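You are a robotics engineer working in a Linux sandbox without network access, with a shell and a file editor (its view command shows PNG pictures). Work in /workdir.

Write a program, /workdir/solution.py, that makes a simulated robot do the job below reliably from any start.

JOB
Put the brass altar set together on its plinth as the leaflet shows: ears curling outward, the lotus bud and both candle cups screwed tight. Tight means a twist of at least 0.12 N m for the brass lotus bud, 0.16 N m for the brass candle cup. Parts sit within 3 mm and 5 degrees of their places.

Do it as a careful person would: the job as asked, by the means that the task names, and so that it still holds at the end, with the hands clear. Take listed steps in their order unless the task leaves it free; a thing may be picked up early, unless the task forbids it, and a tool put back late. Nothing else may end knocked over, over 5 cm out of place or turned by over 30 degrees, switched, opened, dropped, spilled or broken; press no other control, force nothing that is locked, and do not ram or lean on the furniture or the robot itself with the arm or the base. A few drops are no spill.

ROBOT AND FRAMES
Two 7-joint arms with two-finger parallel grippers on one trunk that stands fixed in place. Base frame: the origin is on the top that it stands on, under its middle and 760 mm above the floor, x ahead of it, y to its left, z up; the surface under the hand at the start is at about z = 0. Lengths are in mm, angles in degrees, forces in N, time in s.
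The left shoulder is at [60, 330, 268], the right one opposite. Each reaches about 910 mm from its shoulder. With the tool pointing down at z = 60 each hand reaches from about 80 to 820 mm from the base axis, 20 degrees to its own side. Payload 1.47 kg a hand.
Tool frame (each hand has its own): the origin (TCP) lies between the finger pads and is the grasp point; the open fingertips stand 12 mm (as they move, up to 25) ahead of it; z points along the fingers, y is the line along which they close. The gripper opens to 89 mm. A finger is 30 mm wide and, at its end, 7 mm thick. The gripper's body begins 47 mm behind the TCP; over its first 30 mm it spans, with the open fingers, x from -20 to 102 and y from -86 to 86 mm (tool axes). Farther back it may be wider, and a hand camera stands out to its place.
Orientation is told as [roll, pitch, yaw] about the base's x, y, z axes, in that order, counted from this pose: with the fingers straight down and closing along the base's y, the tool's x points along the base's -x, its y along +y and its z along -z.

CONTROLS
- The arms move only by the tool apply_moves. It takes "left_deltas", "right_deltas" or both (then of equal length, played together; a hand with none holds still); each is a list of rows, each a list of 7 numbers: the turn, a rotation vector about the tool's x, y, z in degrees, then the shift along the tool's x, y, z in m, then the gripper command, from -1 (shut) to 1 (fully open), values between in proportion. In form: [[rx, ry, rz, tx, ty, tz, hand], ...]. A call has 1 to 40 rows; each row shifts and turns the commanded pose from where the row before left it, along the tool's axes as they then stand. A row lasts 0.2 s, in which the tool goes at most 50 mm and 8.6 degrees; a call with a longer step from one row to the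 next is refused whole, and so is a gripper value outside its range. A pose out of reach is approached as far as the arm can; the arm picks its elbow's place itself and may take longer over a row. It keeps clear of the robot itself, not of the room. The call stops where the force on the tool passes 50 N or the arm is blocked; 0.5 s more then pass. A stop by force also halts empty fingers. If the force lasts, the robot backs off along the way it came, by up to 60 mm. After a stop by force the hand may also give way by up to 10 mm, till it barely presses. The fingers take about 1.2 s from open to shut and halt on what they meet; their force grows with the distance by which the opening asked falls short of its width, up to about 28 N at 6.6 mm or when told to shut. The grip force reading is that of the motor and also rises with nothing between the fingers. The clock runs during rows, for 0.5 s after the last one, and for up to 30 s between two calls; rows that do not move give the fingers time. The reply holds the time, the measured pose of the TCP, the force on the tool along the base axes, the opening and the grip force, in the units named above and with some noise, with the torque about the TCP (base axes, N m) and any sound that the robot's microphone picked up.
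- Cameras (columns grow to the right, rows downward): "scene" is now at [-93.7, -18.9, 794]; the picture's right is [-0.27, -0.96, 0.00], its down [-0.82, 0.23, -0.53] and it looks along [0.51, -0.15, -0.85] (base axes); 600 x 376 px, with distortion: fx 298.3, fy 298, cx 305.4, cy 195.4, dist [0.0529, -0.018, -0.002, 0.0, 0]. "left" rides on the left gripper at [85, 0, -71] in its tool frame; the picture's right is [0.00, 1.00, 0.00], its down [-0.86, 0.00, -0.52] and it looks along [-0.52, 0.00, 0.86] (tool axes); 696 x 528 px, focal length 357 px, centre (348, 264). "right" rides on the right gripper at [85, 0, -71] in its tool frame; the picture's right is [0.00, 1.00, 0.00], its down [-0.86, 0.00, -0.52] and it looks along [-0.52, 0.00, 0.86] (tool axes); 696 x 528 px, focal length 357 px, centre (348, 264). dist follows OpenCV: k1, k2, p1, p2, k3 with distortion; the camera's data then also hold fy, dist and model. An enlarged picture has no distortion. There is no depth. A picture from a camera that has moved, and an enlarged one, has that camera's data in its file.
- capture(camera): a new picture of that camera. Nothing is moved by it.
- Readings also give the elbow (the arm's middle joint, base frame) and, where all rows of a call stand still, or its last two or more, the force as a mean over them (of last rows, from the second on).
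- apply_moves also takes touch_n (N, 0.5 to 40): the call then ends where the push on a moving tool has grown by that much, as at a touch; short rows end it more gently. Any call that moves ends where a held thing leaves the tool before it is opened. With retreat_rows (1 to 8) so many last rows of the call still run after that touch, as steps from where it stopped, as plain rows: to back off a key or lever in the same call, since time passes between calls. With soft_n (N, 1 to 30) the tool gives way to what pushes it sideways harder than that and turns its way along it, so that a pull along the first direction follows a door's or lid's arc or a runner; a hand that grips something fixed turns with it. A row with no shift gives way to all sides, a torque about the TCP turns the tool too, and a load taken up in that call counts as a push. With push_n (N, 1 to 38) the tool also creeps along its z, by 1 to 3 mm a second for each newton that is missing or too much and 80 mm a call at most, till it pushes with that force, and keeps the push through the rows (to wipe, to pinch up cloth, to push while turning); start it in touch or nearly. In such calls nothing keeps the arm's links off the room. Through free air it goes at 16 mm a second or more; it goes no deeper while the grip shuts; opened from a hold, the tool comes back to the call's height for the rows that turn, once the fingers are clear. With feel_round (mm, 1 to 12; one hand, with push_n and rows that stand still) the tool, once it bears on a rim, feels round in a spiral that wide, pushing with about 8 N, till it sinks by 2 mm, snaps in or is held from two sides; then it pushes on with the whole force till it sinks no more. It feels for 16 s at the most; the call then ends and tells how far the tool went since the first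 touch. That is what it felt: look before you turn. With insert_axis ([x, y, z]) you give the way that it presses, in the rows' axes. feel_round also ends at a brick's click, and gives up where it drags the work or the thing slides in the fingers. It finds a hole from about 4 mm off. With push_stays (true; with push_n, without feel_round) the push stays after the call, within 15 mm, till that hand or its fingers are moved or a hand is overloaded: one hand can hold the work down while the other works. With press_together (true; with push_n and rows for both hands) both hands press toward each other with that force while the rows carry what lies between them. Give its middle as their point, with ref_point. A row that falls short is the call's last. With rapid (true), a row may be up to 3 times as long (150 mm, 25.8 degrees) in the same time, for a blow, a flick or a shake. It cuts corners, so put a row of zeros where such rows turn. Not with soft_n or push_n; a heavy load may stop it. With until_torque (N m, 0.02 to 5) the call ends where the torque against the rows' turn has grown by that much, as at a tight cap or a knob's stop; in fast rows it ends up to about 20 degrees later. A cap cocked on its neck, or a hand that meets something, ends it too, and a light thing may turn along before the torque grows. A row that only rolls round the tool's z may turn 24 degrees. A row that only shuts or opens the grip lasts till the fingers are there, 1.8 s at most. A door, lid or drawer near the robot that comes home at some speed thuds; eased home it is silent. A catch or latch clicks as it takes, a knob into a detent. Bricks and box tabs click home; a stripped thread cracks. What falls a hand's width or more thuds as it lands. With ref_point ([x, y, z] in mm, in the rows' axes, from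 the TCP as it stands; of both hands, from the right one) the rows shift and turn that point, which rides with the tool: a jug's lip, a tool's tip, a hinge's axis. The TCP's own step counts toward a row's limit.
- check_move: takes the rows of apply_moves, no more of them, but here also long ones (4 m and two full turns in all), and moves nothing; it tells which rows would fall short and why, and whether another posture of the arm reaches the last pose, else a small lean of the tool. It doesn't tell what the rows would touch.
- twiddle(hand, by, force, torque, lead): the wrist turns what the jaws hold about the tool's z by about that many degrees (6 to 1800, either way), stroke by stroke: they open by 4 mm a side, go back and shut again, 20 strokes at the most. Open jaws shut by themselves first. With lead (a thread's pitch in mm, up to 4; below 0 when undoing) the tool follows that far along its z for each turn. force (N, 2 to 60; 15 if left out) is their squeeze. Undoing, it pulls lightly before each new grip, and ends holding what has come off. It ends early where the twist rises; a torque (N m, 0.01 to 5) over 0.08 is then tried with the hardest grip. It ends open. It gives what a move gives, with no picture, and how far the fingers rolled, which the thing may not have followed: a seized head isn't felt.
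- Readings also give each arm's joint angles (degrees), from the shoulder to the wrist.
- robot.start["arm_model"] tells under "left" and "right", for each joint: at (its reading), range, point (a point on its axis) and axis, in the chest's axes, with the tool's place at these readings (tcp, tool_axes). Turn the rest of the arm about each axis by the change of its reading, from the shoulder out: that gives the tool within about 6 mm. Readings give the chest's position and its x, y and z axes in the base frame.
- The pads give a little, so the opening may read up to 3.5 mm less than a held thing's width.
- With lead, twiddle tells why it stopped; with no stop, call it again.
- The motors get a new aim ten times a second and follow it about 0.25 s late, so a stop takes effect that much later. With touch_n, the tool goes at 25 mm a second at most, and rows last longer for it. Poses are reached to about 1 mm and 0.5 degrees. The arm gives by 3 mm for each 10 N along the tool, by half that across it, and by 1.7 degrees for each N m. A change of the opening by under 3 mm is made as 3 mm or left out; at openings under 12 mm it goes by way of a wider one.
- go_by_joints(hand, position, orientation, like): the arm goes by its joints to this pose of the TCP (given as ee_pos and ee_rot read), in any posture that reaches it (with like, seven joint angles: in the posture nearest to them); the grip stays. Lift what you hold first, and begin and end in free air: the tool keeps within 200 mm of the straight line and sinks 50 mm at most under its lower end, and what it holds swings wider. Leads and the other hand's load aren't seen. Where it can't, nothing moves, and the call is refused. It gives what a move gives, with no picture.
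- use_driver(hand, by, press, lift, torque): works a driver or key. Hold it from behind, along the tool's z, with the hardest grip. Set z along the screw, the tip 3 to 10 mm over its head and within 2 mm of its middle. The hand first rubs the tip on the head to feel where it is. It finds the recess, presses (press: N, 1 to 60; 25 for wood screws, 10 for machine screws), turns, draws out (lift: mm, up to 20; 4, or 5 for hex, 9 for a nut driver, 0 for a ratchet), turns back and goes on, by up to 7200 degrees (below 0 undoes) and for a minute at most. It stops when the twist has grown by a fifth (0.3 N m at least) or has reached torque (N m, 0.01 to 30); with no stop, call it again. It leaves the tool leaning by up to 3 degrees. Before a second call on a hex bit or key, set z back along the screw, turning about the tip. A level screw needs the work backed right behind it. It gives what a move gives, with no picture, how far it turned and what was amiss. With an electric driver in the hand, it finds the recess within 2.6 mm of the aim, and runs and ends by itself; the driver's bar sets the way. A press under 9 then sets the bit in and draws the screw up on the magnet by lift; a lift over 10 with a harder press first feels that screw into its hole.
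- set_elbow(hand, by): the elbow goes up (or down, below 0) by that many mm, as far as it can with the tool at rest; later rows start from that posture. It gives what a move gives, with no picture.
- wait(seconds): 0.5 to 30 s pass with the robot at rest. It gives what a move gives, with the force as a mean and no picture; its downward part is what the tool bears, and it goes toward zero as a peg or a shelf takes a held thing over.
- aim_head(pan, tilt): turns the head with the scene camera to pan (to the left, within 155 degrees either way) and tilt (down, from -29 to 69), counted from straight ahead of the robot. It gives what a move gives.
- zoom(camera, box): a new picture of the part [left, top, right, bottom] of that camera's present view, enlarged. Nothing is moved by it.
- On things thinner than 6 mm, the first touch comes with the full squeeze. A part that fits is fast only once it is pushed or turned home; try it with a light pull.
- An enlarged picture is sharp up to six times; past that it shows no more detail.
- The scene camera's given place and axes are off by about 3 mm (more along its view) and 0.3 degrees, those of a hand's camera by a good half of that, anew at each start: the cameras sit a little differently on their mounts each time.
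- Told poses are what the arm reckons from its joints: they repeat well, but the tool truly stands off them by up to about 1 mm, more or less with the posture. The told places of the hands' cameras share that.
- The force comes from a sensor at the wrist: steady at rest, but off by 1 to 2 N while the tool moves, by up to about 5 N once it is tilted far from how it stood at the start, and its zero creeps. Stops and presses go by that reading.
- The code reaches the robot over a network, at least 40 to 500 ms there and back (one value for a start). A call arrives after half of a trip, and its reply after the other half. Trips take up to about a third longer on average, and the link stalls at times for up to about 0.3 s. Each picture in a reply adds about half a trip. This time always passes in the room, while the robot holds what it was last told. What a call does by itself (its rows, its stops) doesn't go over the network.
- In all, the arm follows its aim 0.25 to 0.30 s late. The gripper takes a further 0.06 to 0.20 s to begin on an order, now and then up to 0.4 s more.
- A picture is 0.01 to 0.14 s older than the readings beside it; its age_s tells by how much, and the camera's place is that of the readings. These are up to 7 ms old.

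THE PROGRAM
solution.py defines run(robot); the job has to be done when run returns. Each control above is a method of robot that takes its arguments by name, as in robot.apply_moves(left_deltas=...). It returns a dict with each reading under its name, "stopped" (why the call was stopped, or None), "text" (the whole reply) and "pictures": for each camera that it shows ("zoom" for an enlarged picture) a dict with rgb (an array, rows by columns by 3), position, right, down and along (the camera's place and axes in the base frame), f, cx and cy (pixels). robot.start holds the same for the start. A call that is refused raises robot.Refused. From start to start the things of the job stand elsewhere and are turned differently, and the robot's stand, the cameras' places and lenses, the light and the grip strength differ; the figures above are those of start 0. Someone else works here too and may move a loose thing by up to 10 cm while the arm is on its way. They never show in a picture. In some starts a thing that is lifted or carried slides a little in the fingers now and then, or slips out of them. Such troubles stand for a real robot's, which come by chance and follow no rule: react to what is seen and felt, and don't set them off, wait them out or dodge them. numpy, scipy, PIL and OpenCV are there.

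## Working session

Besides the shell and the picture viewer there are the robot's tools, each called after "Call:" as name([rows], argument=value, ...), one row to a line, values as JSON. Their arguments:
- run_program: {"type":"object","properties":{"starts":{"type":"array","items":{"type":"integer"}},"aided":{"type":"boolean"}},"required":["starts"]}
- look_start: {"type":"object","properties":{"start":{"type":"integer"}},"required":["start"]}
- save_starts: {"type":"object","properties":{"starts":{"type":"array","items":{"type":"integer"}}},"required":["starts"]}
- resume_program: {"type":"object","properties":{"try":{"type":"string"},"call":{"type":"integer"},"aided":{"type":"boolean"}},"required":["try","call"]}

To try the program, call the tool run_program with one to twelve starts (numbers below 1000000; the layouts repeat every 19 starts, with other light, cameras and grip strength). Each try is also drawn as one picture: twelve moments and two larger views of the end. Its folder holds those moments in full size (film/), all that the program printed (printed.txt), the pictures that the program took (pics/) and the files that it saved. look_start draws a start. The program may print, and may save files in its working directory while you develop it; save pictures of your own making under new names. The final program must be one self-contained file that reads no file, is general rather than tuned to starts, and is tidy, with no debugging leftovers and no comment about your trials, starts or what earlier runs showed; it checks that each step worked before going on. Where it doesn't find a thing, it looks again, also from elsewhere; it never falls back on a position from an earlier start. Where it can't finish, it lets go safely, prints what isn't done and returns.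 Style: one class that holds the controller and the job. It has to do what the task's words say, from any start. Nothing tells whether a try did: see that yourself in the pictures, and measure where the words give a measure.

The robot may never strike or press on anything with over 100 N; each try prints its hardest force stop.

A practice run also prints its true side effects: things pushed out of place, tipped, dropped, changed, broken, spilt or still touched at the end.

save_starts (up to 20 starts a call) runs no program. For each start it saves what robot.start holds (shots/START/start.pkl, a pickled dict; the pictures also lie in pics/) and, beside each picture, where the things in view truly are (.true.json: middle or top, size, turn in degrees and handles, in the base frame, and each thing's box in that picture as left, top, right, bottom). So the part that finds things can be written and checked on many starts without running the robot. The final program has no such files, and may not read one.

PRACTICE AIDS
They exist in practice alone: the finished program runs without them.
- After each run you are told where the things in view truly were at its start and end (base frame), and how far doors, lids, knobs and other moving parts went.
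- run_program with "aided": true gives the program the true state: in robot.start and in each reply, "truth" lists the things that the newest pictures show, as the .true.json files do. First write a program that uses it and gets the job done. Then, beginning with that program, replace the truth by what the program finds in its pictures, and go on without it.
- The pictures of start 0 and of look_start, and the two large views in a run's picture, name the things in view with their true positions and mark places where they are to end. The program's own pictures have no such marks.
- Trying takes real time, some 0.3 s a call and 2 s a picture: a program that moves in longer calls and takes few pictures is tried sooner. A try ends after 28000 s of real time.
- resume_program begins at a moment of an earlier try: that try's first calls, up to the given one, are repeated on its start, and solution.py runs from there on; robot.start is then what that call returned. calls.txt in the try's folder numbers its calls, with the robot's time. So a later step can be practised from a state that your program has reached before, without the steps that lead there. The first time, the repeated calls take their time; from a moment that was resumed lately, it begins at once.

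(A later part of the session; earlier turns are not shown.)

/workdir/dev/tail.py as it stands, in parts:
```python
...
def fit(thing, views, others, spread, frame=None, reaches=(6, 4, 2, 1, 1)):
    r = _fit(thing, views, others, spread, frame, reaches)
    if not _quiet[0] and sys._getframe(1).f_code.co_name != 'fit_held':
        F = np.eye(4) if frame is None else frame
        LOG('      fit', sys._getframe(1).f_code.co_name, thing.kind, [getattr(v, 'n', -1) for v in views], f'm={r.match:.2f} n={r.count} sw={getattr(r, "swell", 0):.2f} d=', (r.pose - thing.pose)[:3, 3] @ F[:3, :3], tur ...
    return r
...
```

```bash
cd /workdir && python3 dev/sum.py runs/040* | cut -c1-260; grep -c leant runs/040*/log.txt
```

```text
== runs/040_start108
 [ #None] >survey 0 real=0
 [censer #122]  HELD censer 34 d [1.05 0.02 3.29] 0.6 None
 [first ear #151]  HELD ear 39 d [-1.56 -0.16 9.32] -2.2 None
 [second cup #574]  #574 t=1219.1 apply3 push_n=5 feel_round=2 r p 240.8 -95.5 184.9 F -1.1 0.0 3.7 Tz -0.01 w 25.3 g 28 q 13 -40 36 152 25 64 -20 the right tool went since the first touch: [0.1, -0.4, -0.4]
 twists [0.07, 0.21, 0.05, 0.13, 0.31, 0.18, 0.3] 23
== runs/040_start109
 [ #643] >survey 0 real=0
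 [second candlestick #83]  HELD candlestick 26 d [-0.59 0.09 6.61] -0.3 None
 [censer #106]  HELD censer 31 d [0.08 0.01 6.75] 0.0 None
 [first ear #131]  HELD ear 36 d [ 0.44 -0.14 4.12] 0.6 None
 [bud #244]  #244 t=531.8 apply3 r p 384.5 -461.2 85.1 F 0.0 -1.2 1.4 Tz 0.0 w 0.0 g 10 q -26 31 -26 120 49 97 -164 STOP 3 (right hand): the held thing left the tool
 [bud #245]  !! set_down the bud slipped out of the fingers
 [bud #245]  !! mount the bud slipped out of the fingers
 [bud #247] >survey 1 real=604
 [bud #282]  fit reach_for bud [66, 67] m=0.52 n=377 sw=0.00 d= [-0.51 -0.07 -0.78] [-0. -0. 0.41]
 [bud #288]  HELD bud 68 d [-4.06 0.04 5.09] 0.0 None
 [first cup #439]  fit reach_for cup [85] m=0.00 n=164 sw=0.00 d= [0. 0. 0.] [0. 0. 0.]
 [second cup #561]  identify cup -> cup [97] m=0.00 n=257 sw=0.00 tilt=0 mid [ 468.32 -362.9 20.05] was [ 468.32 -362.9 13.17]
 [second cup #561] >search cup real=1405
 twists [0.09, 0.18, 0.08, 0.26, 0.11, 0.23] 23
== runs/040_start110
 [ #670] >survey 0 real=0
 [censer #103]  HELD censer 30 d [-3.23 -0.37 1.37] -1.7 None
 [censer #123]  HELD censer 34 d [-0.57 0.34 4.05] -0.4 None
 [bud #252]  HELD bud 57 d [-1.56 0.01 -2.74] -3.4 None
 twists [0.16, 0.22, 0.17, 0.29, 0.07, 0.28] 23
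== runs/040_start111
 [ #619] >survey 0 real=0
 [second candlestick #79]  HELD candlestick 26 d [-0.74 0.36 2.96] -0.4 None
 [second ear #153]  HELD ear 41 d [-0.02 -0.08 3.25] -0.0 None
 [lid #174]  #174 t=355.2 apply6 r p 201.6 -409.9 80.2 F -0.1 -0.7 0.0 Tz -0.07 w 34.3 g 2 q -30 -12 -5 158 3 70 4 STOP 1 (right hand): the held thing left the tool
 [lid #174]  !! set_down the lid slipped in the fingers
 [lid #174]  !! mount the lid slipped in the fingers
 [lid #176]  !! set_down the lid slipped out of the fingers
 [lid #179] >survey 1 real=438
 twists [0.05, 0.18, 0.16, 0.28, 0.21, 0.29] 25
== runs/040_start112
 [ #627] >survey 0 real=0
 [first cup #454]  #454 t=882.2 apply3 r p 463.9 -400.5 98.3 F 0.8 -0.1 -1.0 Tz 0.0 w 0.0 g 10 q -16 1 7 140 0 39 66 STOP 3 (right hand): the held thing left the tool
 [first cup #455]  !! examine the cup slipped out of the fingers
 [first cup #455]  !! hover the cup slipped out of the fingers
 [first cup #455]  !! insert the cup slipped out of the fingers
 [first cup #455]  !! mount the cup slipped out of the fingers
 [first cup #457] >survey 1 real=1054
 [first cup #483] >look_at_seat first cup real=1101
 [first cup #491]  fit perch cup [92, 93] m=0.28 n=269 sw=0.00 d= [16.88 18.73 0.36] [ 24.34 -11.5 -0. ]
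 [first cup #491]  fit perch cup [92] m=0.49 n=98 sw=0.00 d= [-0.01 0.02 -0.01] [-0. -0.01 -0. ]
 [first cup #491]  fit perch cup [93] m=0.13 n=171 sw=0.00 d= [-0. -0.07 0.01] [ 0. 0. -0.]
 [first cup #491]  fit perch cup [92, 93] m=0.32 n=133 sw=0.00 d= [-1.99 23.43 -5.79] [32.89 -2.83 -0. ]
 [first cup #491]  fit perch cup [92] m=0.50 n=48 sw=0.00 d= [ 0.23 -0.07 -0.19] [0.01 0. 0. ]
 [first cup #491]  fit perch cup [93] m=0.21 n=84 sw=0.00 d= [0.04 0.03 0.12] [-0. -0. 0.]
 [first cup #491]  fit perch cup [92, 93] m=0.29 n=271 sw=0.00 d= [-3.57 18.58 -7.49] [26.12 15.24 -0. ]
 [first cup #491]  fit perch cup [92] m=0.50 n=98 sw=0.00 d= [-0.06 0.1 -0.07] [ 0.01 -0.01 -0. ]
 [first cup #491]  fit perch cup [93] m=0.19 n=172 sw=0.00 d= [ 0.02 0.03 -0.06] [-0. 0. 0.]
 [first cup #491]  fit perch cup [92, 93] m=0.28 n=298 sw=0.00 d= [-5.74 -3.2 -9.05] [-19.5 14.64 -0. ]
 [first cup #491]  fit perch cup [92] m=0.36 n=149 sw=0.00 d= [ 0.08 0.05 -0.06] [ 0.02 0.01 -0.01]
 [first cup #491]  fit perch cup [93] m=0.23 n=147 sw=0.00 d= [-0.14 -0.19 -0.31] [-0.01 0.01 -0. ]
 [first cup #491]  fit perch cup [92, 93] m=0.53 n=105 sw=0.00 d= [-17.01 8.04 -11.74] [14.13 8.15 0. ]
 [first cup #491]  fit perch cup [93] m=0.26 n=65 sw=0.00 d= [-0.02 0.03 0.02] [ 0. -0. -0.]
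 [first cup #491]  fit perch cup [92, 93] m=0.16 n=159 sw=0.00 d= [-9.52 36.2 3.47] [133.96 -84.96 -0. ]
 [first cup #491]  fit perch cup [92] m=0.00 n=56 sw=0.00 d= [0. 0. 0.] [ 0. -0. 0.]
 [first cup #491]  fit perch cup [93] m=0.12 n=97 sw=0.00 d= [-0.3 0.55 0.35] [-0. 0. 0.]
 [first cup #491]  fit perch cup [92, 93] m=0.39 n=113 sw=0.00 d= [-5.74 17.95 -6.64] [33.4 17.66 -0. ]
 [first cup #491]  fit perch cup [93] m=0.27 n=82 sw=0.00 d= [-0.1 0.11 -0.02] [-0. -0.01 -0. ]
 [first cup #491]  fit perch cup [92, 93] m=0.30 n=273 sw=0.00 d= [ 2.5 4.2 -7.45] [7.72 7.62 0. ]
 [first cup #491]  fit perch cup [92] m=0.49 n=99 sw=0.00 d= [-0.03 0.03 -0.02] [ 0.01 -0. 0. ]
 [first cup #491]  fit perch cup [93] m=0.18 n=171 sw=0.00 d= [-0.01 -0.04 -0.1 ] [ 0. -0. -0.]
 [first cup #491]  fit perch cup [92, 93] m=0.18 n=386 sw=0.00 d= [17.07 16.08 11.63] [ 17.04 -22.76 0. ]
 [first cup #491]  fit perch cup [92] m=0.38 n=131 sw=0.00 d= [-0.02 0.02 0.05] [ 0. -0. 0.]
 [first cup #491]  fit perch cup [93] m=0.09 n=255 sw=0.00 d= [ 0.02 -0.03 0.04] [-0.01 -0.01 -0.01]
 [first cup #491]  fit perch cup [92, 93] m=0.05 n=341 sw=0.00 d= [-26.14 -28.74 23.16] [ 8.91 -26.51 0. ]
 [first cup #491]  fit perch cup [92] m=0.00 n=191 sw=0.00 d= [0. 0. 0.] [ 0. -0. -0.]
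 [first cup #491]  fit perch cup [93] m=0.15 n=162 sw=0.00 d= [ 0.54 -0.11 0.29] [-0. 0.02 -0.01]
 [first cup #491]  fit perch cup [92, 93] m=0.26 n=193 sw=0.00 d= [-14.65 -16.34 37.13] [-65.95 18.96 0. ]
 [first cup #491]  fit perch cup [92] m=0.00 n=84 sw=0.00 d= [0. 0. 0.] [ 0. 0. -0.]
 [first cup #491]  fit perch cup [93] m=0.34 n=98 sw=0.00 d= [-0.27 -0.19 -0.52] [0.01 0.01 0.02]
 [first cup #491]  fit perch cup [92, 93] m=0.30 n=266 sw=0.00 d= [16.22 13.67 -6.94] [ 21.02 -23.97 0. ]
 [first cup #491]  fit perch cup [92] m=0.45 n=97 sw=0.00 d= [ 0.08 -0.1 0.02] [ 0.01 -0.01 -0. ]
 [first cup #491]  fit perch cup [93] m=0.24 n=169 sw=0.00 d= [-0.14 0.05 0.1 ] [0.01 0.01 0.01]
 [first cup #491]  fit perch cup [92, 93] m=0.24 n=275 sw=0.00 d= [-0.51 0.55 -8.68] [-3.41 17.01 0. ]
 [first cup #491]  fit perch cup [92] m=0.26 n=115 sw=0.00 d= [ 0.15 -0.11 -0.06] [0.01 0.01 0. ]
 [first cup #491]  fit perch cup [93] m=0.23 n=159 sw=0.00 d= [-0.01 0.04 0.03] [-0. -0. 0.]
 [first cup #491]  fit perch cup [92, 93] m=0.52 n=141 sw=0.00 d= [-16.59 -10.56 -2.37] [-12.69 40.22 -0. ]
 [first cup #491]  fit perch cup [93] m=0.25 n=85 sw=0.00 d= [ 0.07 -0.09 -0.07] [-0.01 -0.01 0.01]
 [first cup #491]  fit perch cup [92, 93] m=0.27 n=380 sw=0.00 d= [10.7 9.99 -8.69] [29.37 -2.57 -0. ]
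 [first cup #491]  fit perch cup [92] m=0.34 n=186 sw=0.00 d= [-0.03 0.06 0.07] [-0.01 -0.01 0. ]
 [first cup #491]  fit perch cup [93] m=0.19 n=197 sw=0.00 d= [0.02 0.01 0.08] [-0. -0.01 -0. ]
 [first cup #491]  fit perch cup [92, 93] m=0.08 n=171 sw=0.00 d= [18.09 -7.13 -1.59] [ 17.81 -49.52 0. ]
 [first cup #491]  fit perch cup [92] m=0.07 n=60 sw=0.00 d= [-0.05 -0.04 0.08] [ 0. -0. 0.]
 [first cup #491]  fit perch cup [93] m=0.06 n=108 sw=0.00 d= [0.07 0.04 0.15] [ 0. 0. -0.]
 [first cup #491]  fit perch cup [92, 93] m=0.30 n=267 sw=0.00 d= [19.43 14.99 -6.91] [ 18.16 -16.91 -0. ]
 [first cup #491]  fit perch cup [92] m=0.46 n=98 sw=0.00 d= [ 0.09 -0.11 0.02] [ 0.01 -0.01 0. ]
 [first cup #491]  fit perch cup [93] m=0.23 n=169 sw=0.00 d= [-0.13 0.01 0.06] [0.01 0.01 0.01]
 [first cup #491]  fit perch cup [92, 93] m=0.31 n=138 sw=0.00 d= [3.59 1.93 1.46] [-15.53 29.72 0. ]
 [first cup #491]  fit perch cup [93] m=0.22 n=108 sw=0.00 d= [ 0.23 -0.42 -0.2 ] [ 0. 0. -0.]
 [first cup #491]  fit perch cup [92, 93] m=0.11 n=363 sw=0.00 d= [ 1.98 -16.41 8.54] [ -4.71 -15.24 -0. ]
 [first cup #491]  fit perch cup [92] m=0.02 n=206 sw=0.00 d= [ 0.1 0.28 -0.32] [ 0.01 -0. 0. ]
 [first cup #491]  fit perch cup [93] m=0.26 n=168 sw=0.00 d= [ 0.03 -0.05 -0.09] [-0. -0. -0.]
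 [first cup #491]  fit perch cup [92, 93] m=0.08 n=396 sw=0.00 d= [-19.9 7.17 29.3 ] [49.45 18.68 0. ]
 [first cup #491]  fit perch cup [92] m=0.04 n=137 sw=0.00 d= [ 0.29 -0.28 -0.2 ] [-0. -0. -0.]
 [first cup #491]  fit perch cup [93] m=0.12 n=256 sw=0.00 d= [ 0.47 -0.29 -0.04] [0.01 0.02 0.01]
 [first cup #491]  fit perch cup [92, 93] m=0.08 n=221 sw=0.00 d= [-2.59 -6.88 6.63] [ 6.88 10.72 -0. ]
 [first cup #491]  fit perch cup [92] m=0.00 n=135 sw=0.00 d= [0. 0. 0.] [-0. -0. -0.]
 [first cup #491]  fit perch cup [93] m=0.15 n=84 sw=0.00 d= [0.18 0.22 0.39] [ 0.01 0.01 -0.01]
 [first cup #491]  fit perch cup [92, 93] m=0.17 n=340 sw=0.00 d= [-28.78 -19.54 23.04] [ 2.25 25.79 0. ]
 [first cup #491]  fit perch cup [92] m=0.00 n=179 sw=0.00 d= [0. 0. 0.] [-0. 0. 0.]
 [first cup #491]  fit perch cup [93] m=0.35 n=163 sw=0.00 d= [ 0.11 -0.04 0.09] [-0. 0. 0.]
 [first cup #491]  fit perch cup [92, 93] m=0.22 n=290 sw=0.00 d= [12.42 -7.33 1.45] [-20.6 -7. 0. ]
 [first cup #491]  fit perch cup [92] m=0.06 n=159 sw=0.00 d= [-0.01 -0.03 0.04] [ 0. -0. -0.]
 [first cup #491]  fit perch cup [93] m=0.38 n=131 sw=0.00 d= [ 0.2 -0.11 0.12] [ 0.01 -0.01 -0. ]
 [first cup #491]  fit perch cup [92, 93] m=0.20 n=306 sw=0.00 d= [-11.53 -18.36 27.65] [14.52 5.01 0. ]
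 [first cup #491]  fit perch cup [92] m=0.00 n=120 sw=0.00 d= [0. 0. 0.] [-0. 0. -0.]
 [first cup #491]  fit perch cup [93] m=0.33 n=186 sw=0.00 d= [0.04 0.05 0.12] [0. 0.01 0. ]
 [first cup #491]  fit perch cup [92, 93] m=0.18 n=137 sw=0.00 d= [ -7. -30.33 53.98] [ 20.16 -27.46 0. ]
 [first cup #491]  fit perch cup [92] m=0.00 n=29 sw=0.00 d= [0. 0. 0.] [-0. 0. 0.]
 [first cup #491]  fit perch cup [93] m=0.17 n=109 sw=0.00 d= [-0.25 0.42 0.26] [-0.01 0.02 -0.01]
 [first cup #491]  fit perch cup [92, 93] m=0.10 n=232 sw=0.00 d= [-4.92 9.17 0.07] [-7.87 -8.36 -0. ]
 [first cup #491]  fit perch cup [92] m=0.03 n=144 sw=0.00 d= [ 0.16 -0.12 -0.07] [-0. 0. -0.01]
 [first cup #491]  fit perch cup [93] m=0.18 n=79 sw=0.00 d= [0.08 0.34 0.34] [ 0. -0. 0.]
 [first cup #491]  fit perch cup [92, 93] m=0.36 n=173 sw=0.00 d= [-34.17 -35.7 34.96] [-35.11 28.12 0. ]
 [first cup #491]  fit perch cup [92] m=0.00 n=88 sw=0.00 d= [0. 0. 0.] [-0. 0. -0.]
 [first cup #491]  fit perch cup [92, 93] m=0.26 n=152 sw=0.00 d= [3.05 0.32 7.62] [-10.85 3.34 0. ]
 [first cup #491]  fit perch cup [92] m=0.00 n=89 sw=0.00 d= [0. 0. 0.] [-0. -0. 0.]
 [first cup #491]  fit perch cup [93] m=0.49 n=75 sw=0.00 d= [0.09 0.41 0.49] [ 0.01 -0.01 0. ]
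 [first cup #491]  fit perch cup [92, 93] m=0.40 n=195 sw=0.00 d= [-33.08 -40.82 49.35] [-24.14 -1.41 0. ]
 [first cup #491]  fit perch cup [92] m=0.00 n=0 sw=0.00 d= [0. 0. 0.] [-0. 0. 0.]
 [first cup #491]  fit perch cup [93] m=0.37 n=191 sw=0.00 d= [ 0.09 -0.08 0.12] [ 0.01 0.01 -0. ]
 [first cup #491]  fit perch cup [92, 93] m=0.19 n=280 sw=0.00 d= [-6.72 -8.09 37.77] [-12.59 2.58 -0. ]
 [first cup #491]  fit perch cup [92] m=0.00 n=85 sw=0.00 d= [0. 0. 0.] [-0. -0. 0.]
 [first cup #491]  fit perch cup [93] m=0.26 n=196 sw=0.00 d= [ 0.03 -0.06 0. ] [0. 0.01 0. ]
 [first cup #491]  fit perch cup [92, 93] m=0.80 n=51 sw=0.00 d= [ 21.38 25.37 -31.25] [21.71 -2.62 -0. ]
 [first cup #491]  fit perch cup [92, 93] m=0.27 n=239 sw=0.00 d= [-46.35 -44.22 42.5 ] [-21.31 -0.8 0. ]
 [first cup #491]  fit perch cup [92] m=0.00 n=24 sw=0.00 d= [0. 0. 0.] [-0. -0. 0.]
 [first cup #491]  fit perch cup [93] m=0.28 n=214 sw=0.00 d= [-0.12 0.08 0.33] [-0. 0. -0.]
 [first cup #491]  fit perch cup [92, 93] m=0.27 n=153 sw=0.00 d= [-16.17 4.72 8.42] [-2.35 22.77 -0. ]
 [first cup #491]  fit perch cup [92] m=0.00 n=108 sw=0.00 d= [0. 0. 0.] [-0. 0. 0.]
 [first cup #491]  fit perch cup [93] m=0.23 n=71 sw=0.00 d= [0.44 0.2 0.64] [ 0.02 0.01 -0.01]
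 [first cup #491]  fit perch cup [92, 93] m=0.18 n=243 sw=0.00 d= [-30.54 -5.64 9.98] [-4.96 20.81 -0. ]
 [first cup #491]  fit perch cup [92] m=0.00 n=264 sw=0.00 d= [0. 0. 0.] [-0. -0. 0.]
 [first cup #491]  fit perch cup [93] m=0.49 n=127 sw=0.00 d= [-0.67 0.06 -0.48] [ 0.01 0.02 -0.01]
 [first cup #491]  fit perch cup [92, 93] m=0.15 n=191 sw=0.00 d= [-38.17 -4.48 35.42] [12.22 32.2 0. ]
 [first cup #491]  fit perch cup [92] m=0.00 n=99 sw=0.00 d= [0. 0. 0.] [-0. 0. 0.]
 [first cup #491]  fit perch cup [93] m=0.14 n=109 sw=0.00 d= [-0.19 0.24 0.11] [0.01 0.01 0. ]
 [first cup #491]  fit perch cup [92, 93] m=0.05 n=255 sw=0.00 d= [23.73 21.6 20.23] [14.23 -8.52 -0. ]
 [first cup #491]  fit perch cup [92] m=0.00 n=118 sw=0.00 d= [0. 0. 0.] [0. 0. 0.]
 [first cup #491]  fit perch cup [93] m=0.06 n=156 sw=0.00 d= [-0.11 -0.24 -0.3 ] [-0.01 0. 0. ]
 [first cup #491]  fit perch cup [92, 93] m=0.00 n=197 sw=0.00 d= [0. 0. 0.] [-0. 0. 0.]
 [first cup #491]  fit perch cup [92] m=0.00 n=150 sw=0.00 d= [0. 0. 0.] [-0. 0. 0.]
 [first cup #491]  fit perch cup [93] m=0.09 n=151 sw=0.00 d= [ 0.1 -0.03 0.04] [0. 0.01 0. ]
 [first cup #491]  fit perch cup [92, 93] m=0.38 n=120 sw=0.00 d= [ 0.77 1.94 -0.07] [-32.44 10.25 0. ]
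 [first cup #491]  fit perch cup [93] m=0.24 n=97 sw=0.00 d= [-0.11 0.06 -0.05] [ 0. 0. -0.]
 [first cup #491]  fit perch cup [92, 93] m=0.11 n=354 sw=0.00 d= [-6.03 5.6 8.94] [ 14.73 -11.2 0. ]
 [first cup #491]  fit perch cup [92] m=0.11 n=174 sw=0.00 d= [-0.01 0.02 0.01] [-0. 0. 0.]
 [first cup #491]  fit perch cup [93] m=0.12 n=180 sw=0.00 d= [ 0.01 -0. 0. ] [-0. -0. 0.]
 [first cup #491]  fit perch cup [92, 93] m=0.07 n=319 sw=0.00 d= [-2.43 3.6 26.16] [-6.2 17.44 0. ]
 [first cup #491]  fit perch cup [92] m=0.00 n=158 sw=0.00 d= [0. 0. 0.] [-0. 0. 0.]
 [first cup #491]  fit perch cup [93] m=0.12 n=162 sw=0.00 d= [0.2 0.06 0.25] [-0. -0. 0.]
 [first cup #491]  fit perch cup [92, 93] m=0.03 n=475 sw=0.00 d= [34.84 12.56 -9.34] [-53.79 -44.16 0. ]
 [first cup #491]  fit perch cup [92] m=0.00 n=220 sw=0.00 d= [0. 0. 0.] [-0. 0. -0.]
 [first cup #491]  fit perch cup [93] m=0.00 n=251 sw=0.00 d= [0. 0. 0.] [-0. 0. -0.]
 [second cup #618]  fit reach_for cup [106] m=0.00 n=271 sw=0.00 d= [0. 0. 0.] [-0. -0. 0.]
 [second cup #621]  identify cup -> cup [107] m=0.00 n=254 sw=0.00 tilt=0 mid [ 423. -425.68 20.05] was [ 423. -425.68 20.09]
 [second cup #621] >search cup real=1443
 twists [0.06, 0.06, 0.23, 0.16, 0.3, 0.17, 0.25] 24
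== runs/040_start113
 [ #709] >survey 0 real=0
 twists [0.1, 0.27, 0.07, 0.32, 0.13, 0.25] 23
== runs/040_start114
 [ #613] >survey 0 real=0
 twists [0.11, 0.21, 0.1, 0.24, 0.13, 0.28] 23
== runs/040_start115
 [ #614] >survey 0 real=0
 [lid #199]  fit reach_for lid [47] m=0.00 n=228 sw=0.00 d= [0. 0. 0.] [ 0. -0. -0.]
 [lid #202]  identify lid -> pan [48] m=0.00 n=264 sw=0.00 tilt=0 mid [ 394.88 -361.4 7.5 ] was [ 394.88 -361.4 22.11]
 [lid #202] >search lid real=481
 [bud #257]  fit reach_for bud [59] m=0.48 n=216 sw=0.00 d= [-0.63 0.5 0.06] [ 0. 0.02 -1.64]
 [bud #263]  HELD bud 60 d [-4.46 0.13 2.97] -3.9 None
 twists [0.06, 0.08, 0.22, 0.16, 0.29, 0.15, 0.2, 0.28] 25
== runs/040_start116
 [ #653] >survey 0 real=0
 [censer #110]  HELD censer 31 d [-0.1 -0.27 2.67] 0.0 None
 twists [0.08, 0.19, 0.14, 0.24, 0.19, 0.28] 23
== runs/040_start118
 [ #579] >survey 0 real=0
 [first candlestick #74]  HELD candlestick 24 d [-0.85 -0.26 11.9 ] -0.4 None
 [bud #238]  HELD bud 56 d [-3.33 -0.05 2.94] -1.7 None
 twists [0.06, 0.06, 0.26, 0.15, 0.25, 0.17, 0.25] 24
runs/040_start108/log.txt:0
runs/040_start109/log.txt:0
runs/040_start110/log.txt:0
runs/040_start111/log.txt:0
runs/040_start112/log.txt:0
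runs/040_start113/log.txt:0
runs/040_start114/log.txt:0
runs/040_start115/log.txt:0
runs/040_start116/log.txt:0
runs/040_start118/log.txt:0
```

View /workdir/runs/040_start112/film.png

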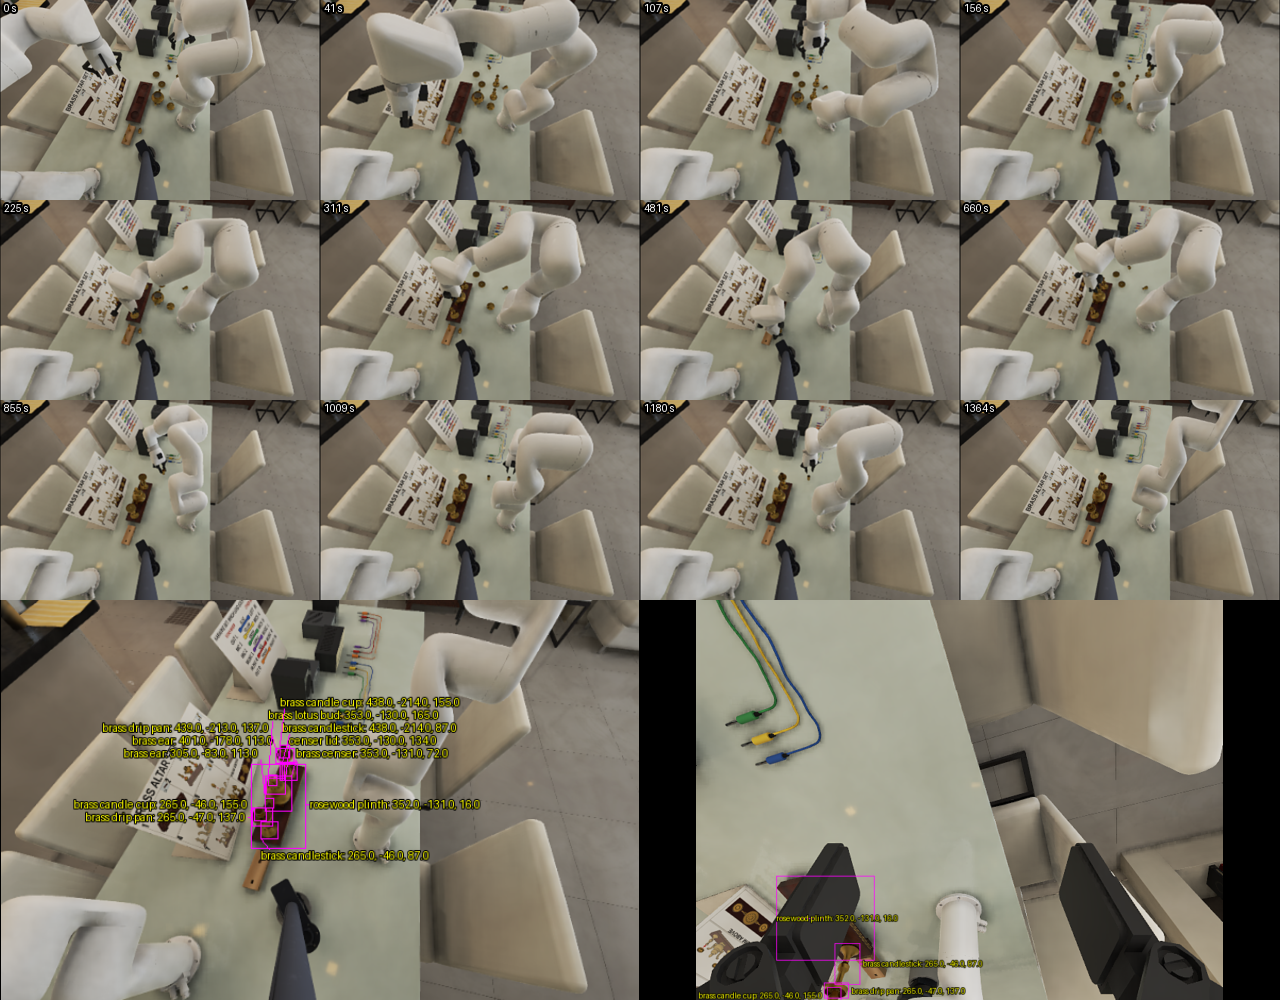

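```bash
cd /workdir && sed -i "s/sys._getframe(1).f_code.co_name != 'fit_held'/sys._getframe(1).f_code.co_name not in ('fit_held', 'perch')/" dev/tail.py && cat src/p1_geometry.py src/p3_motion.py
```

```text
"""Puts the brass altar set together on its plinth, in the order of the leaflet.

Every thing is modelled as a union of convex pieces. The hand cameras find the things by
their silhouettes and measure them by their edges. Lengths are in mm, angles in degrees,
forces in N; poses are 4 x 4 matrices in the base frame.
"""
from contextlib import suppress
from functools import lru_cache
from itertools import product
from types import SimpleNamespace as Record

import cv2
import numpy as np
from numpy.linalg import inv, norm
from scipy import ndimage
from scipy.spatial import ConvexHull
from scipy.spatial.transform import Rotation


# ---------------------------------------------------------------- poses

def shift(x, y, z):
    pose = np.eye(4)
    pose[:3, 3] = x, y, z
    return pose


def turn(x, y, z):
    """The pose that turns by a rotation vector."""
    pose = np.eye(4)
    pose[:3, :3] = cv2.Rodrigues(np.radians([x, y, z]))[0]
    return pose


def twist(six):
    return shift(*six[:3]) @ turn(*six[3:])


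def turn_of(pose):
    return Rotation.from_matrix(pose[..., :3, :3]).as_rotvec(degrees=True)


def moved(pose, points):
    return np.asarray(points, float) @ pose[:3, :3].T + pose[:3, 3]


def raised(pose, by):
    return shift(0, 0, by) @ pose


def unit(vectors):
    return vectors / np.maximum(norm(vectors, axis=-1, keepdims=True), 1e-9)


def heading(vector):
    return np.degrees(np.arctan2(vector[..., 1], vector[..., 0]))


def tilt_of(pose):
    return np.degrees(np.arccos(np.clip(pose[2, 2], -1, 1)))


def tool_pose(at, yaw, lean=0):
    """Fingers down, the camera looking toward yaw; a lean points the fingers that way too."""
    return shift(*at) @ turn(0, 0, yaw) @ turn(0, 180 - lean, 0)


# ---------------------------------------------------------------- shapes

def ring(radius, z, x=0):
    angle = np.linspace(0, 2 * np.pi, 40, endpoint=False)
    return np.c_[x + radius * np.cos(angle), radius * np.sin(angle), np.full(len(angle), z)]


def oblong(half_x, half_y, z, x=0):
    return np.array([(x + a * half_x, b * half_y, z) for a, b in ((1, 1), (-1, 1), (-1, -1), (1, -1))], float)


def lathe(*profile):
    return [np.vstack([ring(*a), ring(*b)]) for a, b in zip(profile, profile[1:]) if b[1] > a[1]]


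def box(x, y, z):
    return [np.array(list(product(x, y, z)), float)]


def plate(half, *outline):
    return [np.array([(x, y, z) for x, z in outline for y in (-half, half)], float)]


def solid(material, pieces, rims=()):
    """A union of convex pieces; rims are the edges of dark hollows in its upper faces."""
    planes = [np.unique(ConvexHull(piece).equations.round(5), axis=0) for piece in pieces]
    points = np.vstack(pieces)
    middle = (points.min(0) + points.max(0)) / 2
    return Record(material=material, pieces=pieces, rims=rims, points=points, middle=middle,
                  radius=norm(points - middle, axis=1).max(), planes=np.vstack(planes),
                  first_planes=np.cumsum([0] + [len(p) for p in planes[:-1]]))


SHAPES = {
    'plinth': solid('rosewood', box((-165, 165), (-50, 50), (0, 32)),
                    [ring(28.9, 32, -120), ring(28.9, 32, 120), oblong(28.9, 22.9, 32)]),
    'block': solid('wood', box((-60, 60), (-25, 25), (0, 22))),
    'candlestick': solid('brass', lathe(
        (28, 0), (28, 10.7), (17.8, 19), (10, 28), (8, 46.6), (15, 54.6), (15, 64.4), (8, 73), (8, 96.9),
        (12, 101.7), (12, 105.8), (2.9, 105.8), (2.9, 122.8))),
    'censer': solid('brass', lathe(
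        (19, 10), (17, 17), (31, 30), (42.3, 40.3), (46, 50.6), (43.55, 62.9), (29.2, 76.1), (29.25, 92.7))
        + box((-28.1, 28.1), (-22.1, 22.1), (0, 10)) + box((-64.9, 64.9), (-6.75, 6.75), (45.3, 64.9)),
        [oblong(5.6, 3.6, 64.9, -56.6), oblong(5.6, 3.6, 64.9, 56.6)]),
    'ear': solid('brass', plate(3, (-4.5, 1.2), (4.5, 1.2), (5, 2.5), (5, 16), (-5, 16), (-5, 2.5))
                 + plate(3, (-6.9, 16), (6.9, 16), (6.9, 46.5), (-4.6, 53))
                 + plate(3, (-4.6, 53), (6.9, 46.5), (16, 61.8), (8.5, 72.7))
                 + plate(3, (8.5, 72.7), (16, 61.8), (27.5, 63), (29.3, 68.5), (28.5, 72), (21, 76.2), (17, 76.2))),
    'lid': solid('brass', lathe(
        (23.9, 0), (24.6, 6.6), (29.1, 6.6), (29.1, 15.8), (26.55, 23.2), (19.8, 29.4), (11, 33.2), (2.9, 34),
        (2.7, 44.5))),
    'bud': solid('brass', lathe((10, 0), (9.9, 3), (8.5, 6), (12.45, 12.9), (12.45, 23.1), (7.9, 32.2), (1, 39.1))),
    'pan': solid('brass', lathe((14, 0), (29.15, 4.2), (29.15, 15))),
    'cup': solid('brass', lathe((11, 0), (11, 4), (8, 8.2), (9, 15.1), (13, 20), (13, 40.1)), [ring(10.5, 40.1)]),
}

# The turns in which a thing can rest on a level top; a candlestick may also be propped on something.
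RESTS = {
    'plinth': [(0, 0, 0)],
    'block': [(0, 0, 0)],
    'candlestick': [(0, 0, 0), (99.5, 0, 0), (85, 0, 0), (70, 0, 0), (113, 0, 0)],
    'censer': [(0, 0, 0), (65, 0, 0), (110, 0, 0)],
    'ear': [(90, 0, 0), (-90, 0, 0)],
    'lid': [(0, 0, 0), (137, 0, 0)],
    'bud': [(0, 0, 0), (90, 0, 0)],
    'pan': [(0, 0, 0), (180, 0, 0)],
    'cup': [(0, 0, 0), (83, 0, 0), (180, 0, 0)],
}
ROUND = ('candlestick', 'lid', 'bud', 'pan', 'cup')


def leaning_rests(kind):
    """The turns in which a thing may come to lean on another."""
    rolls = [0] if kind in ROUND else range(0, 360, 45)
    return [tuple(turn_of(turn(tilt, 0, 0) @ turn(0, 0, roll))) for tilt in range(21, 160, 23) for roll in rolls]


def look_alikes(kind):
    """The kinds that only a close look tells from this one."""
    return next((group for group in (('lid', 'pan'), ('bud', 'cup')) if kind in group), (kind,))


def thing_of(kind, pose):
    return Record(kind=kind, shape=SHAPES[kind], pose=pose)


def middle_of(thing):
    return moved(thing.pose, thing.shape.middle)


def lies_flat(thing):
    return thing.kind == 'ear' and abs(thing.pose[2, 1]) > 0.9


def resting(kind, rest, yaw, at):
    """The pose of a thing that rests on the level at[2] with its middle over at."""
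    shape = SHAPES[kind]
    pose = turn(0, 0, yaw) @ turn(*rest) @ shift(*-shape.middle)
    return shift(at[0], at[1], at[2] - moved(pose, shape.points)[:, 2].min()) @ pose


def fingertip(opening):
    """How far the fingertips stand ahead of the TCP; they swing on links."""
    return np.sqrt(55 ** 2 - (opening / 2 - 9) ** 2) - 29.5


@lru_cache(maxsize=None)
def hand_shape(opening):
    """The gripper with its camera, in the tool frame."""
    half, tip = opening / 2, fingertip(opening)
    elbow_y, elbow_z = np.interp(opening, (0, 25, 89), (54, 65, 87)), np.interp(opening, (0, 25, 89), (-39, -43, -66))
    link = [(x, y, z) for x in (-8, 8) for y, z in (
        (half + 16, tip - 42), (half + 12, tip - 53), (elbow_y, elbow_z + 2), (elbow_y - 8, elbow_z - 14))]
    strut = [(x, y, z) for x in (-15, 15) for y, z in (
        (half + 5, tip - 42), (half + 18, tip - 42), (13, -76), (27, -76))]
    finger = (box((-16, 16), (half, half + 6.5), (tip - 42, tip - 1))
              + box((-9, 9), (half + 6, half + 14), (tip - 46, tip - 7)) + [np.array(link), np.array(strut)])
    body = (box((-26, 26), (-52, 52), (-100, -47)) + box((-38, 38), (-50, 50), (-185, -100))
            + box((-56, -26), (-18, 18), (-120, -81)) + box((38, 80), (-6, 6), (-125, -88))
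            + box((74, 112), (-14, 14), (-98, -60)) + lathe((46, -295), (46, -185)))
    fingers = finger + [piece * (1, -1, 1) for piece in finger]
    return Record(fingers=solid('hand', fingers), skin=np.vstack([skin_of(piece) for piece in fingers + body]))


def skin_of(piece):
    """Points along the lines between the corners of a convex piece."""
    spacing = max(7, np.ptp(piece, axis=0).min() / 4)
    lines = [np.linspace(a, b, int(norm(a - b) / spacing) + 2) for i, a in enumerate(piece) for b in piece[:i]]
    points = np.vstack([piece] + lines)
    first = np.unique((points / spacing).round(), axis=0, return_index=True)[1]
    return np.vstack([piece, points[first]])


def first_hit(thing, eye, points):
    """Where the rays from eye through points first meet a thing: 1 at the point, inf for a miss."""
    local = inv(thing.pose)
    eye, shape = moved(local, eye), thing.shape
    rays = moved(local, points) - eye
    hits = np.full(len(rays), np.inf)
    near = norm(np.cross(unit(rays), shape.middle - eye), axis=1) < shape.radius
    if near.any():
        slope = rays[near] @ shape.planes[:, :3].T + 1e-12
        at = -(shape.planes[:, :3] @ eye + shape.planes[:, 3]) / slope
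        enter = np.maximum.reduceat(np.where(slope < 0, at, 0), shape.first_planes, axis=1)
        leave = np.minimum.reduceat(np.where(slope > 0, at, np.inf), shape.first_planes, axis=1)
        hits[near] = np.where(enter < leave, enter, np.inf).min(1)
    return hits


# ---------------------------------------------------------------- reach and clearance

MARGINS = (2, 7, 14, 26)


def arm_of(model, chest):
    home = shift(*np.add(model['tcp'], chest))
    home[:3, :3] = Rotation.from_matrix(np.transpose(model['tool_axes'])).as_matrix()
    low, high = np.transpose(model['range'])
    low[3] = 28  # the elbow is straight about here
    low[6], high[6] = -185, 185  # the arm makes up the last degrees of roll with its elbow
    axes = unit(np.array(model['axis']))
    return Record(at=np.array(model['at']), low=low, high=high, home=home, points=np.add(model['point'], chest),
                  axes=axes, roll_sign=np.sign(axes[6] @ home[:3, 2]))


def forward(arm, joints):
    """For rows of joint angles: the tool's poses, and the place and axis of each joint."""
    poses, points, axes = np.tile(np.eye(4), (len(joints), 1, 1)), [], []
    for point, axis, angles in zip(arm.points, arm.axes, (joints - arm.at).T):
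        points.append(poses[:, :3, :3] @ point + poses[:, :3, 3])
        axes.append(poses[:, :3, :3] @ axis)
        step = np.tile(np.eye(4), (len(joints), 1, 1))
        step[:, :3, :3] = Rotation.from_rotvec(angles[:, None] * axis, degrees=True).as_matrix()
        step[:, :3, 3] = point - step[:, :3, :3] @ point
        poses = poses @ step
    return poses @ arm.home, np.stack(points, 1), np.stack(axes, 1)


def arm_chain(arm, joints):
    """The arm from the table to its wrist, as a chain of balls."""
    points = forward(arm, np.array([joints]))[1][0]
    return np.c_[[points[0] * (1, 1, 0.2), *points[1:6]], (50, 92, 65, 65, 50, 50)]


def solve(arm, poses):
    """Joint angles with the elbow up for tool poses, and whether each pose is met."""
    poses = np.asarray(poses)
    joints = np.tile([0.0, 0, 0, 100, 0, 80, 0], (len(poses), 1))
    joints[:, 0] = heading(poses[:, :3, 3] - arm.points[0]) * arm.axes[0, 2]
    roll = inv(forward(arm, joints)[0]) @ poses
    joints[:, 6] = heading(roll[:, :2, 0] + roll[:, 1::-1, 1] * (1, -1)) * arm.roll_sign
    for _ in range(16):
        reached, points, axes = forward(arm, joints)
        miss = np.c_[(poses - reached)[:, :3, 3] / 300, np.radians(turn_of(poses @ inv(reached)))]
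        slopes = np.dstack([np.cross(axes, reached[:, None, :3, 3] - points) / 300, axes])
        damped = slopes.transpose(0, 2, 1) @ slopes + 1e-4 * np.eye(6)
        step = np.degrees(slopes @ np.linalg.solve(damped, miss[..., None]))[..., 0]
        joints += step / np.maximum(1, abs(step).max(1, keepdims=True) / 20)
    joints[:, 6] = (joints[:, 6] + 180) % 360 - 180
    return joints, norm(miss, axis=1) < 0.002


def strain(arm, poses, joints):
    """A cost that grows toward the joints' limits and a straight or upturned wrist; infinite out of reach."""
    room = np.minimum(joints - arm.low, arm.high - joints)
    wrist = np.clip(np.maximum(30 - joints[:, 5], abs(joints[:, 4]) - 100), 0, 30) * norm(poses[:, :2, 2], axis=1) / 2
    cost = (np.maximum(30 - room, 0) ** 2).sum(1) / 60 + np.maximum(50 - room[:, 6], 0) / 10 + wrist
    return np.where((room.min(1) > 4) & (abs(joints[:, 4] + joints[:, 6]) < 185), cost, np.inf)


def forearm(arm, joints):
    """The underside of the wrist and forearm for rows of joint angles; a wrist that may flip over counts both ways."""
    poses, points, _ = forward(arm, joints)
    elbow, wrist, along = points[:, 3], points[:, 5], poses[:, :3, 2]
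    offset = np.cross(np.cross(along, wrist - poses[:, :3, 3]), along)
    may_flip = (abs(joints[:, 4:5]) > 90) | (joints[:, 5:6] < 20)
    middles = np.hstack([np.linspace(end, (end + elbow) / 2, 4, axis=1)
                         for end in (wrist, wrist - 2 * offset * may_flip)])
    ball = np.vstack([ring(radius, z)[::2] for radius, z in ((72, 0), (62, -36), (44, -57), (18, -70))])
    return (middles[:, :, None] + ball).reshape(len(joints), -1, 3).astype(np.float32)


def relief(heights, things):
    """Maps of how high things stand, widened by each of the margins."""
    known = np.zeros(CELLS, np.float32)
    pieces = [moved(thing.pose, piece) for thing in things for piece in thing.shape.pieces]
    for piece in sorted(pieces, key=lambda p: p[:, 2].max()):
        fill(known, cell_of(piece), piece[:, 2].max())
    known = np.maximum(known, heights)
    return np.array([cv2.dilate(known + np.float32(margin / 2) * (known > 0), disc(int(margin / CELL) - 1))
                     for margin in MARGINS])


def swept(poses, points):
    """Points that ride with the tool, at each of its poses."""
    poses = np.asarray(poses, np.float32)
    return points.astype(np.float32) @ poses[:, :3, :3].transpose(0, 2, 1) + poses[:, None, :3, 3]


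def intrusion(maps, points):
    """For each map and each row of points, how deep the deepest lies under the map."""
    return (under(maps, points) - points[..., 2]).max(-1)


def crowding(maps, posts, points):
    """A cost that grows as rows of points come near things or the robot's own posts."""
    depths = intrusion(maps, points)
    cost = (30, 10, 4, 1.5) @ (depths > 0) + 5 * np.maximum(depths[0], 0)
    for at, radius, low, high in posts:
        level_with = (points[..., 2] > low) & (points[..., 2] < high)
        gap = np.where(level_with, norm(points[..., :2] - at, axis=-1), np.inf).min(-1) - radius
        cost += np.where(gap < 8, np.inf, np.maximum(50 - gap, 0) / 3)
    return np.where(points[..., 2].min(-1) < 0.5, np.inf, cost)


def swing(arm, joints, start, goal):
    """Poses on an arc round the shoulder from start to goal, along which the wrist never rolls past its ends."""
    roll, ends = 180 - (joints[4] + joints[6]) * arm.axes[0, 2], []
    for pose, slack in (start, 180), (goal, 15):
        out = pose[:3, 3] - arm.points[0]
        lean = unit(np.cross((0, 0, -1), pose[:3, 2])) * (180 - tilt_of(pose))
        rolls = (heading((turn(*-lean) @ pose)[:3, 1]) - 90 - heading(out)) % 360 + np.array([-360, 0, 360])
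        roll = min(rolls[abs(rolls - 180) < 180 + slack], key=lambda other: abs(other - roll))
        ends.append([heading(out), norm(out[:2]), out[2], roll, *lean @ turn(0, 0, heading(out))[:3, :3]])
    count = int(max(abs(np.subtract(*ends)) / (3, 25, 25, 7, 7, 7, 7))) + 2
    return np.array([shift(*arm.points[0]) @ turn(0, 0, azimuth) @ shift(radius, 0, z)
                     @ turn(*lean) @ tool_pose((0, 0, 0), yaw)
                     for azimuth, radius, z, yaw, *lean in np.linspace(*ends, count)])
```

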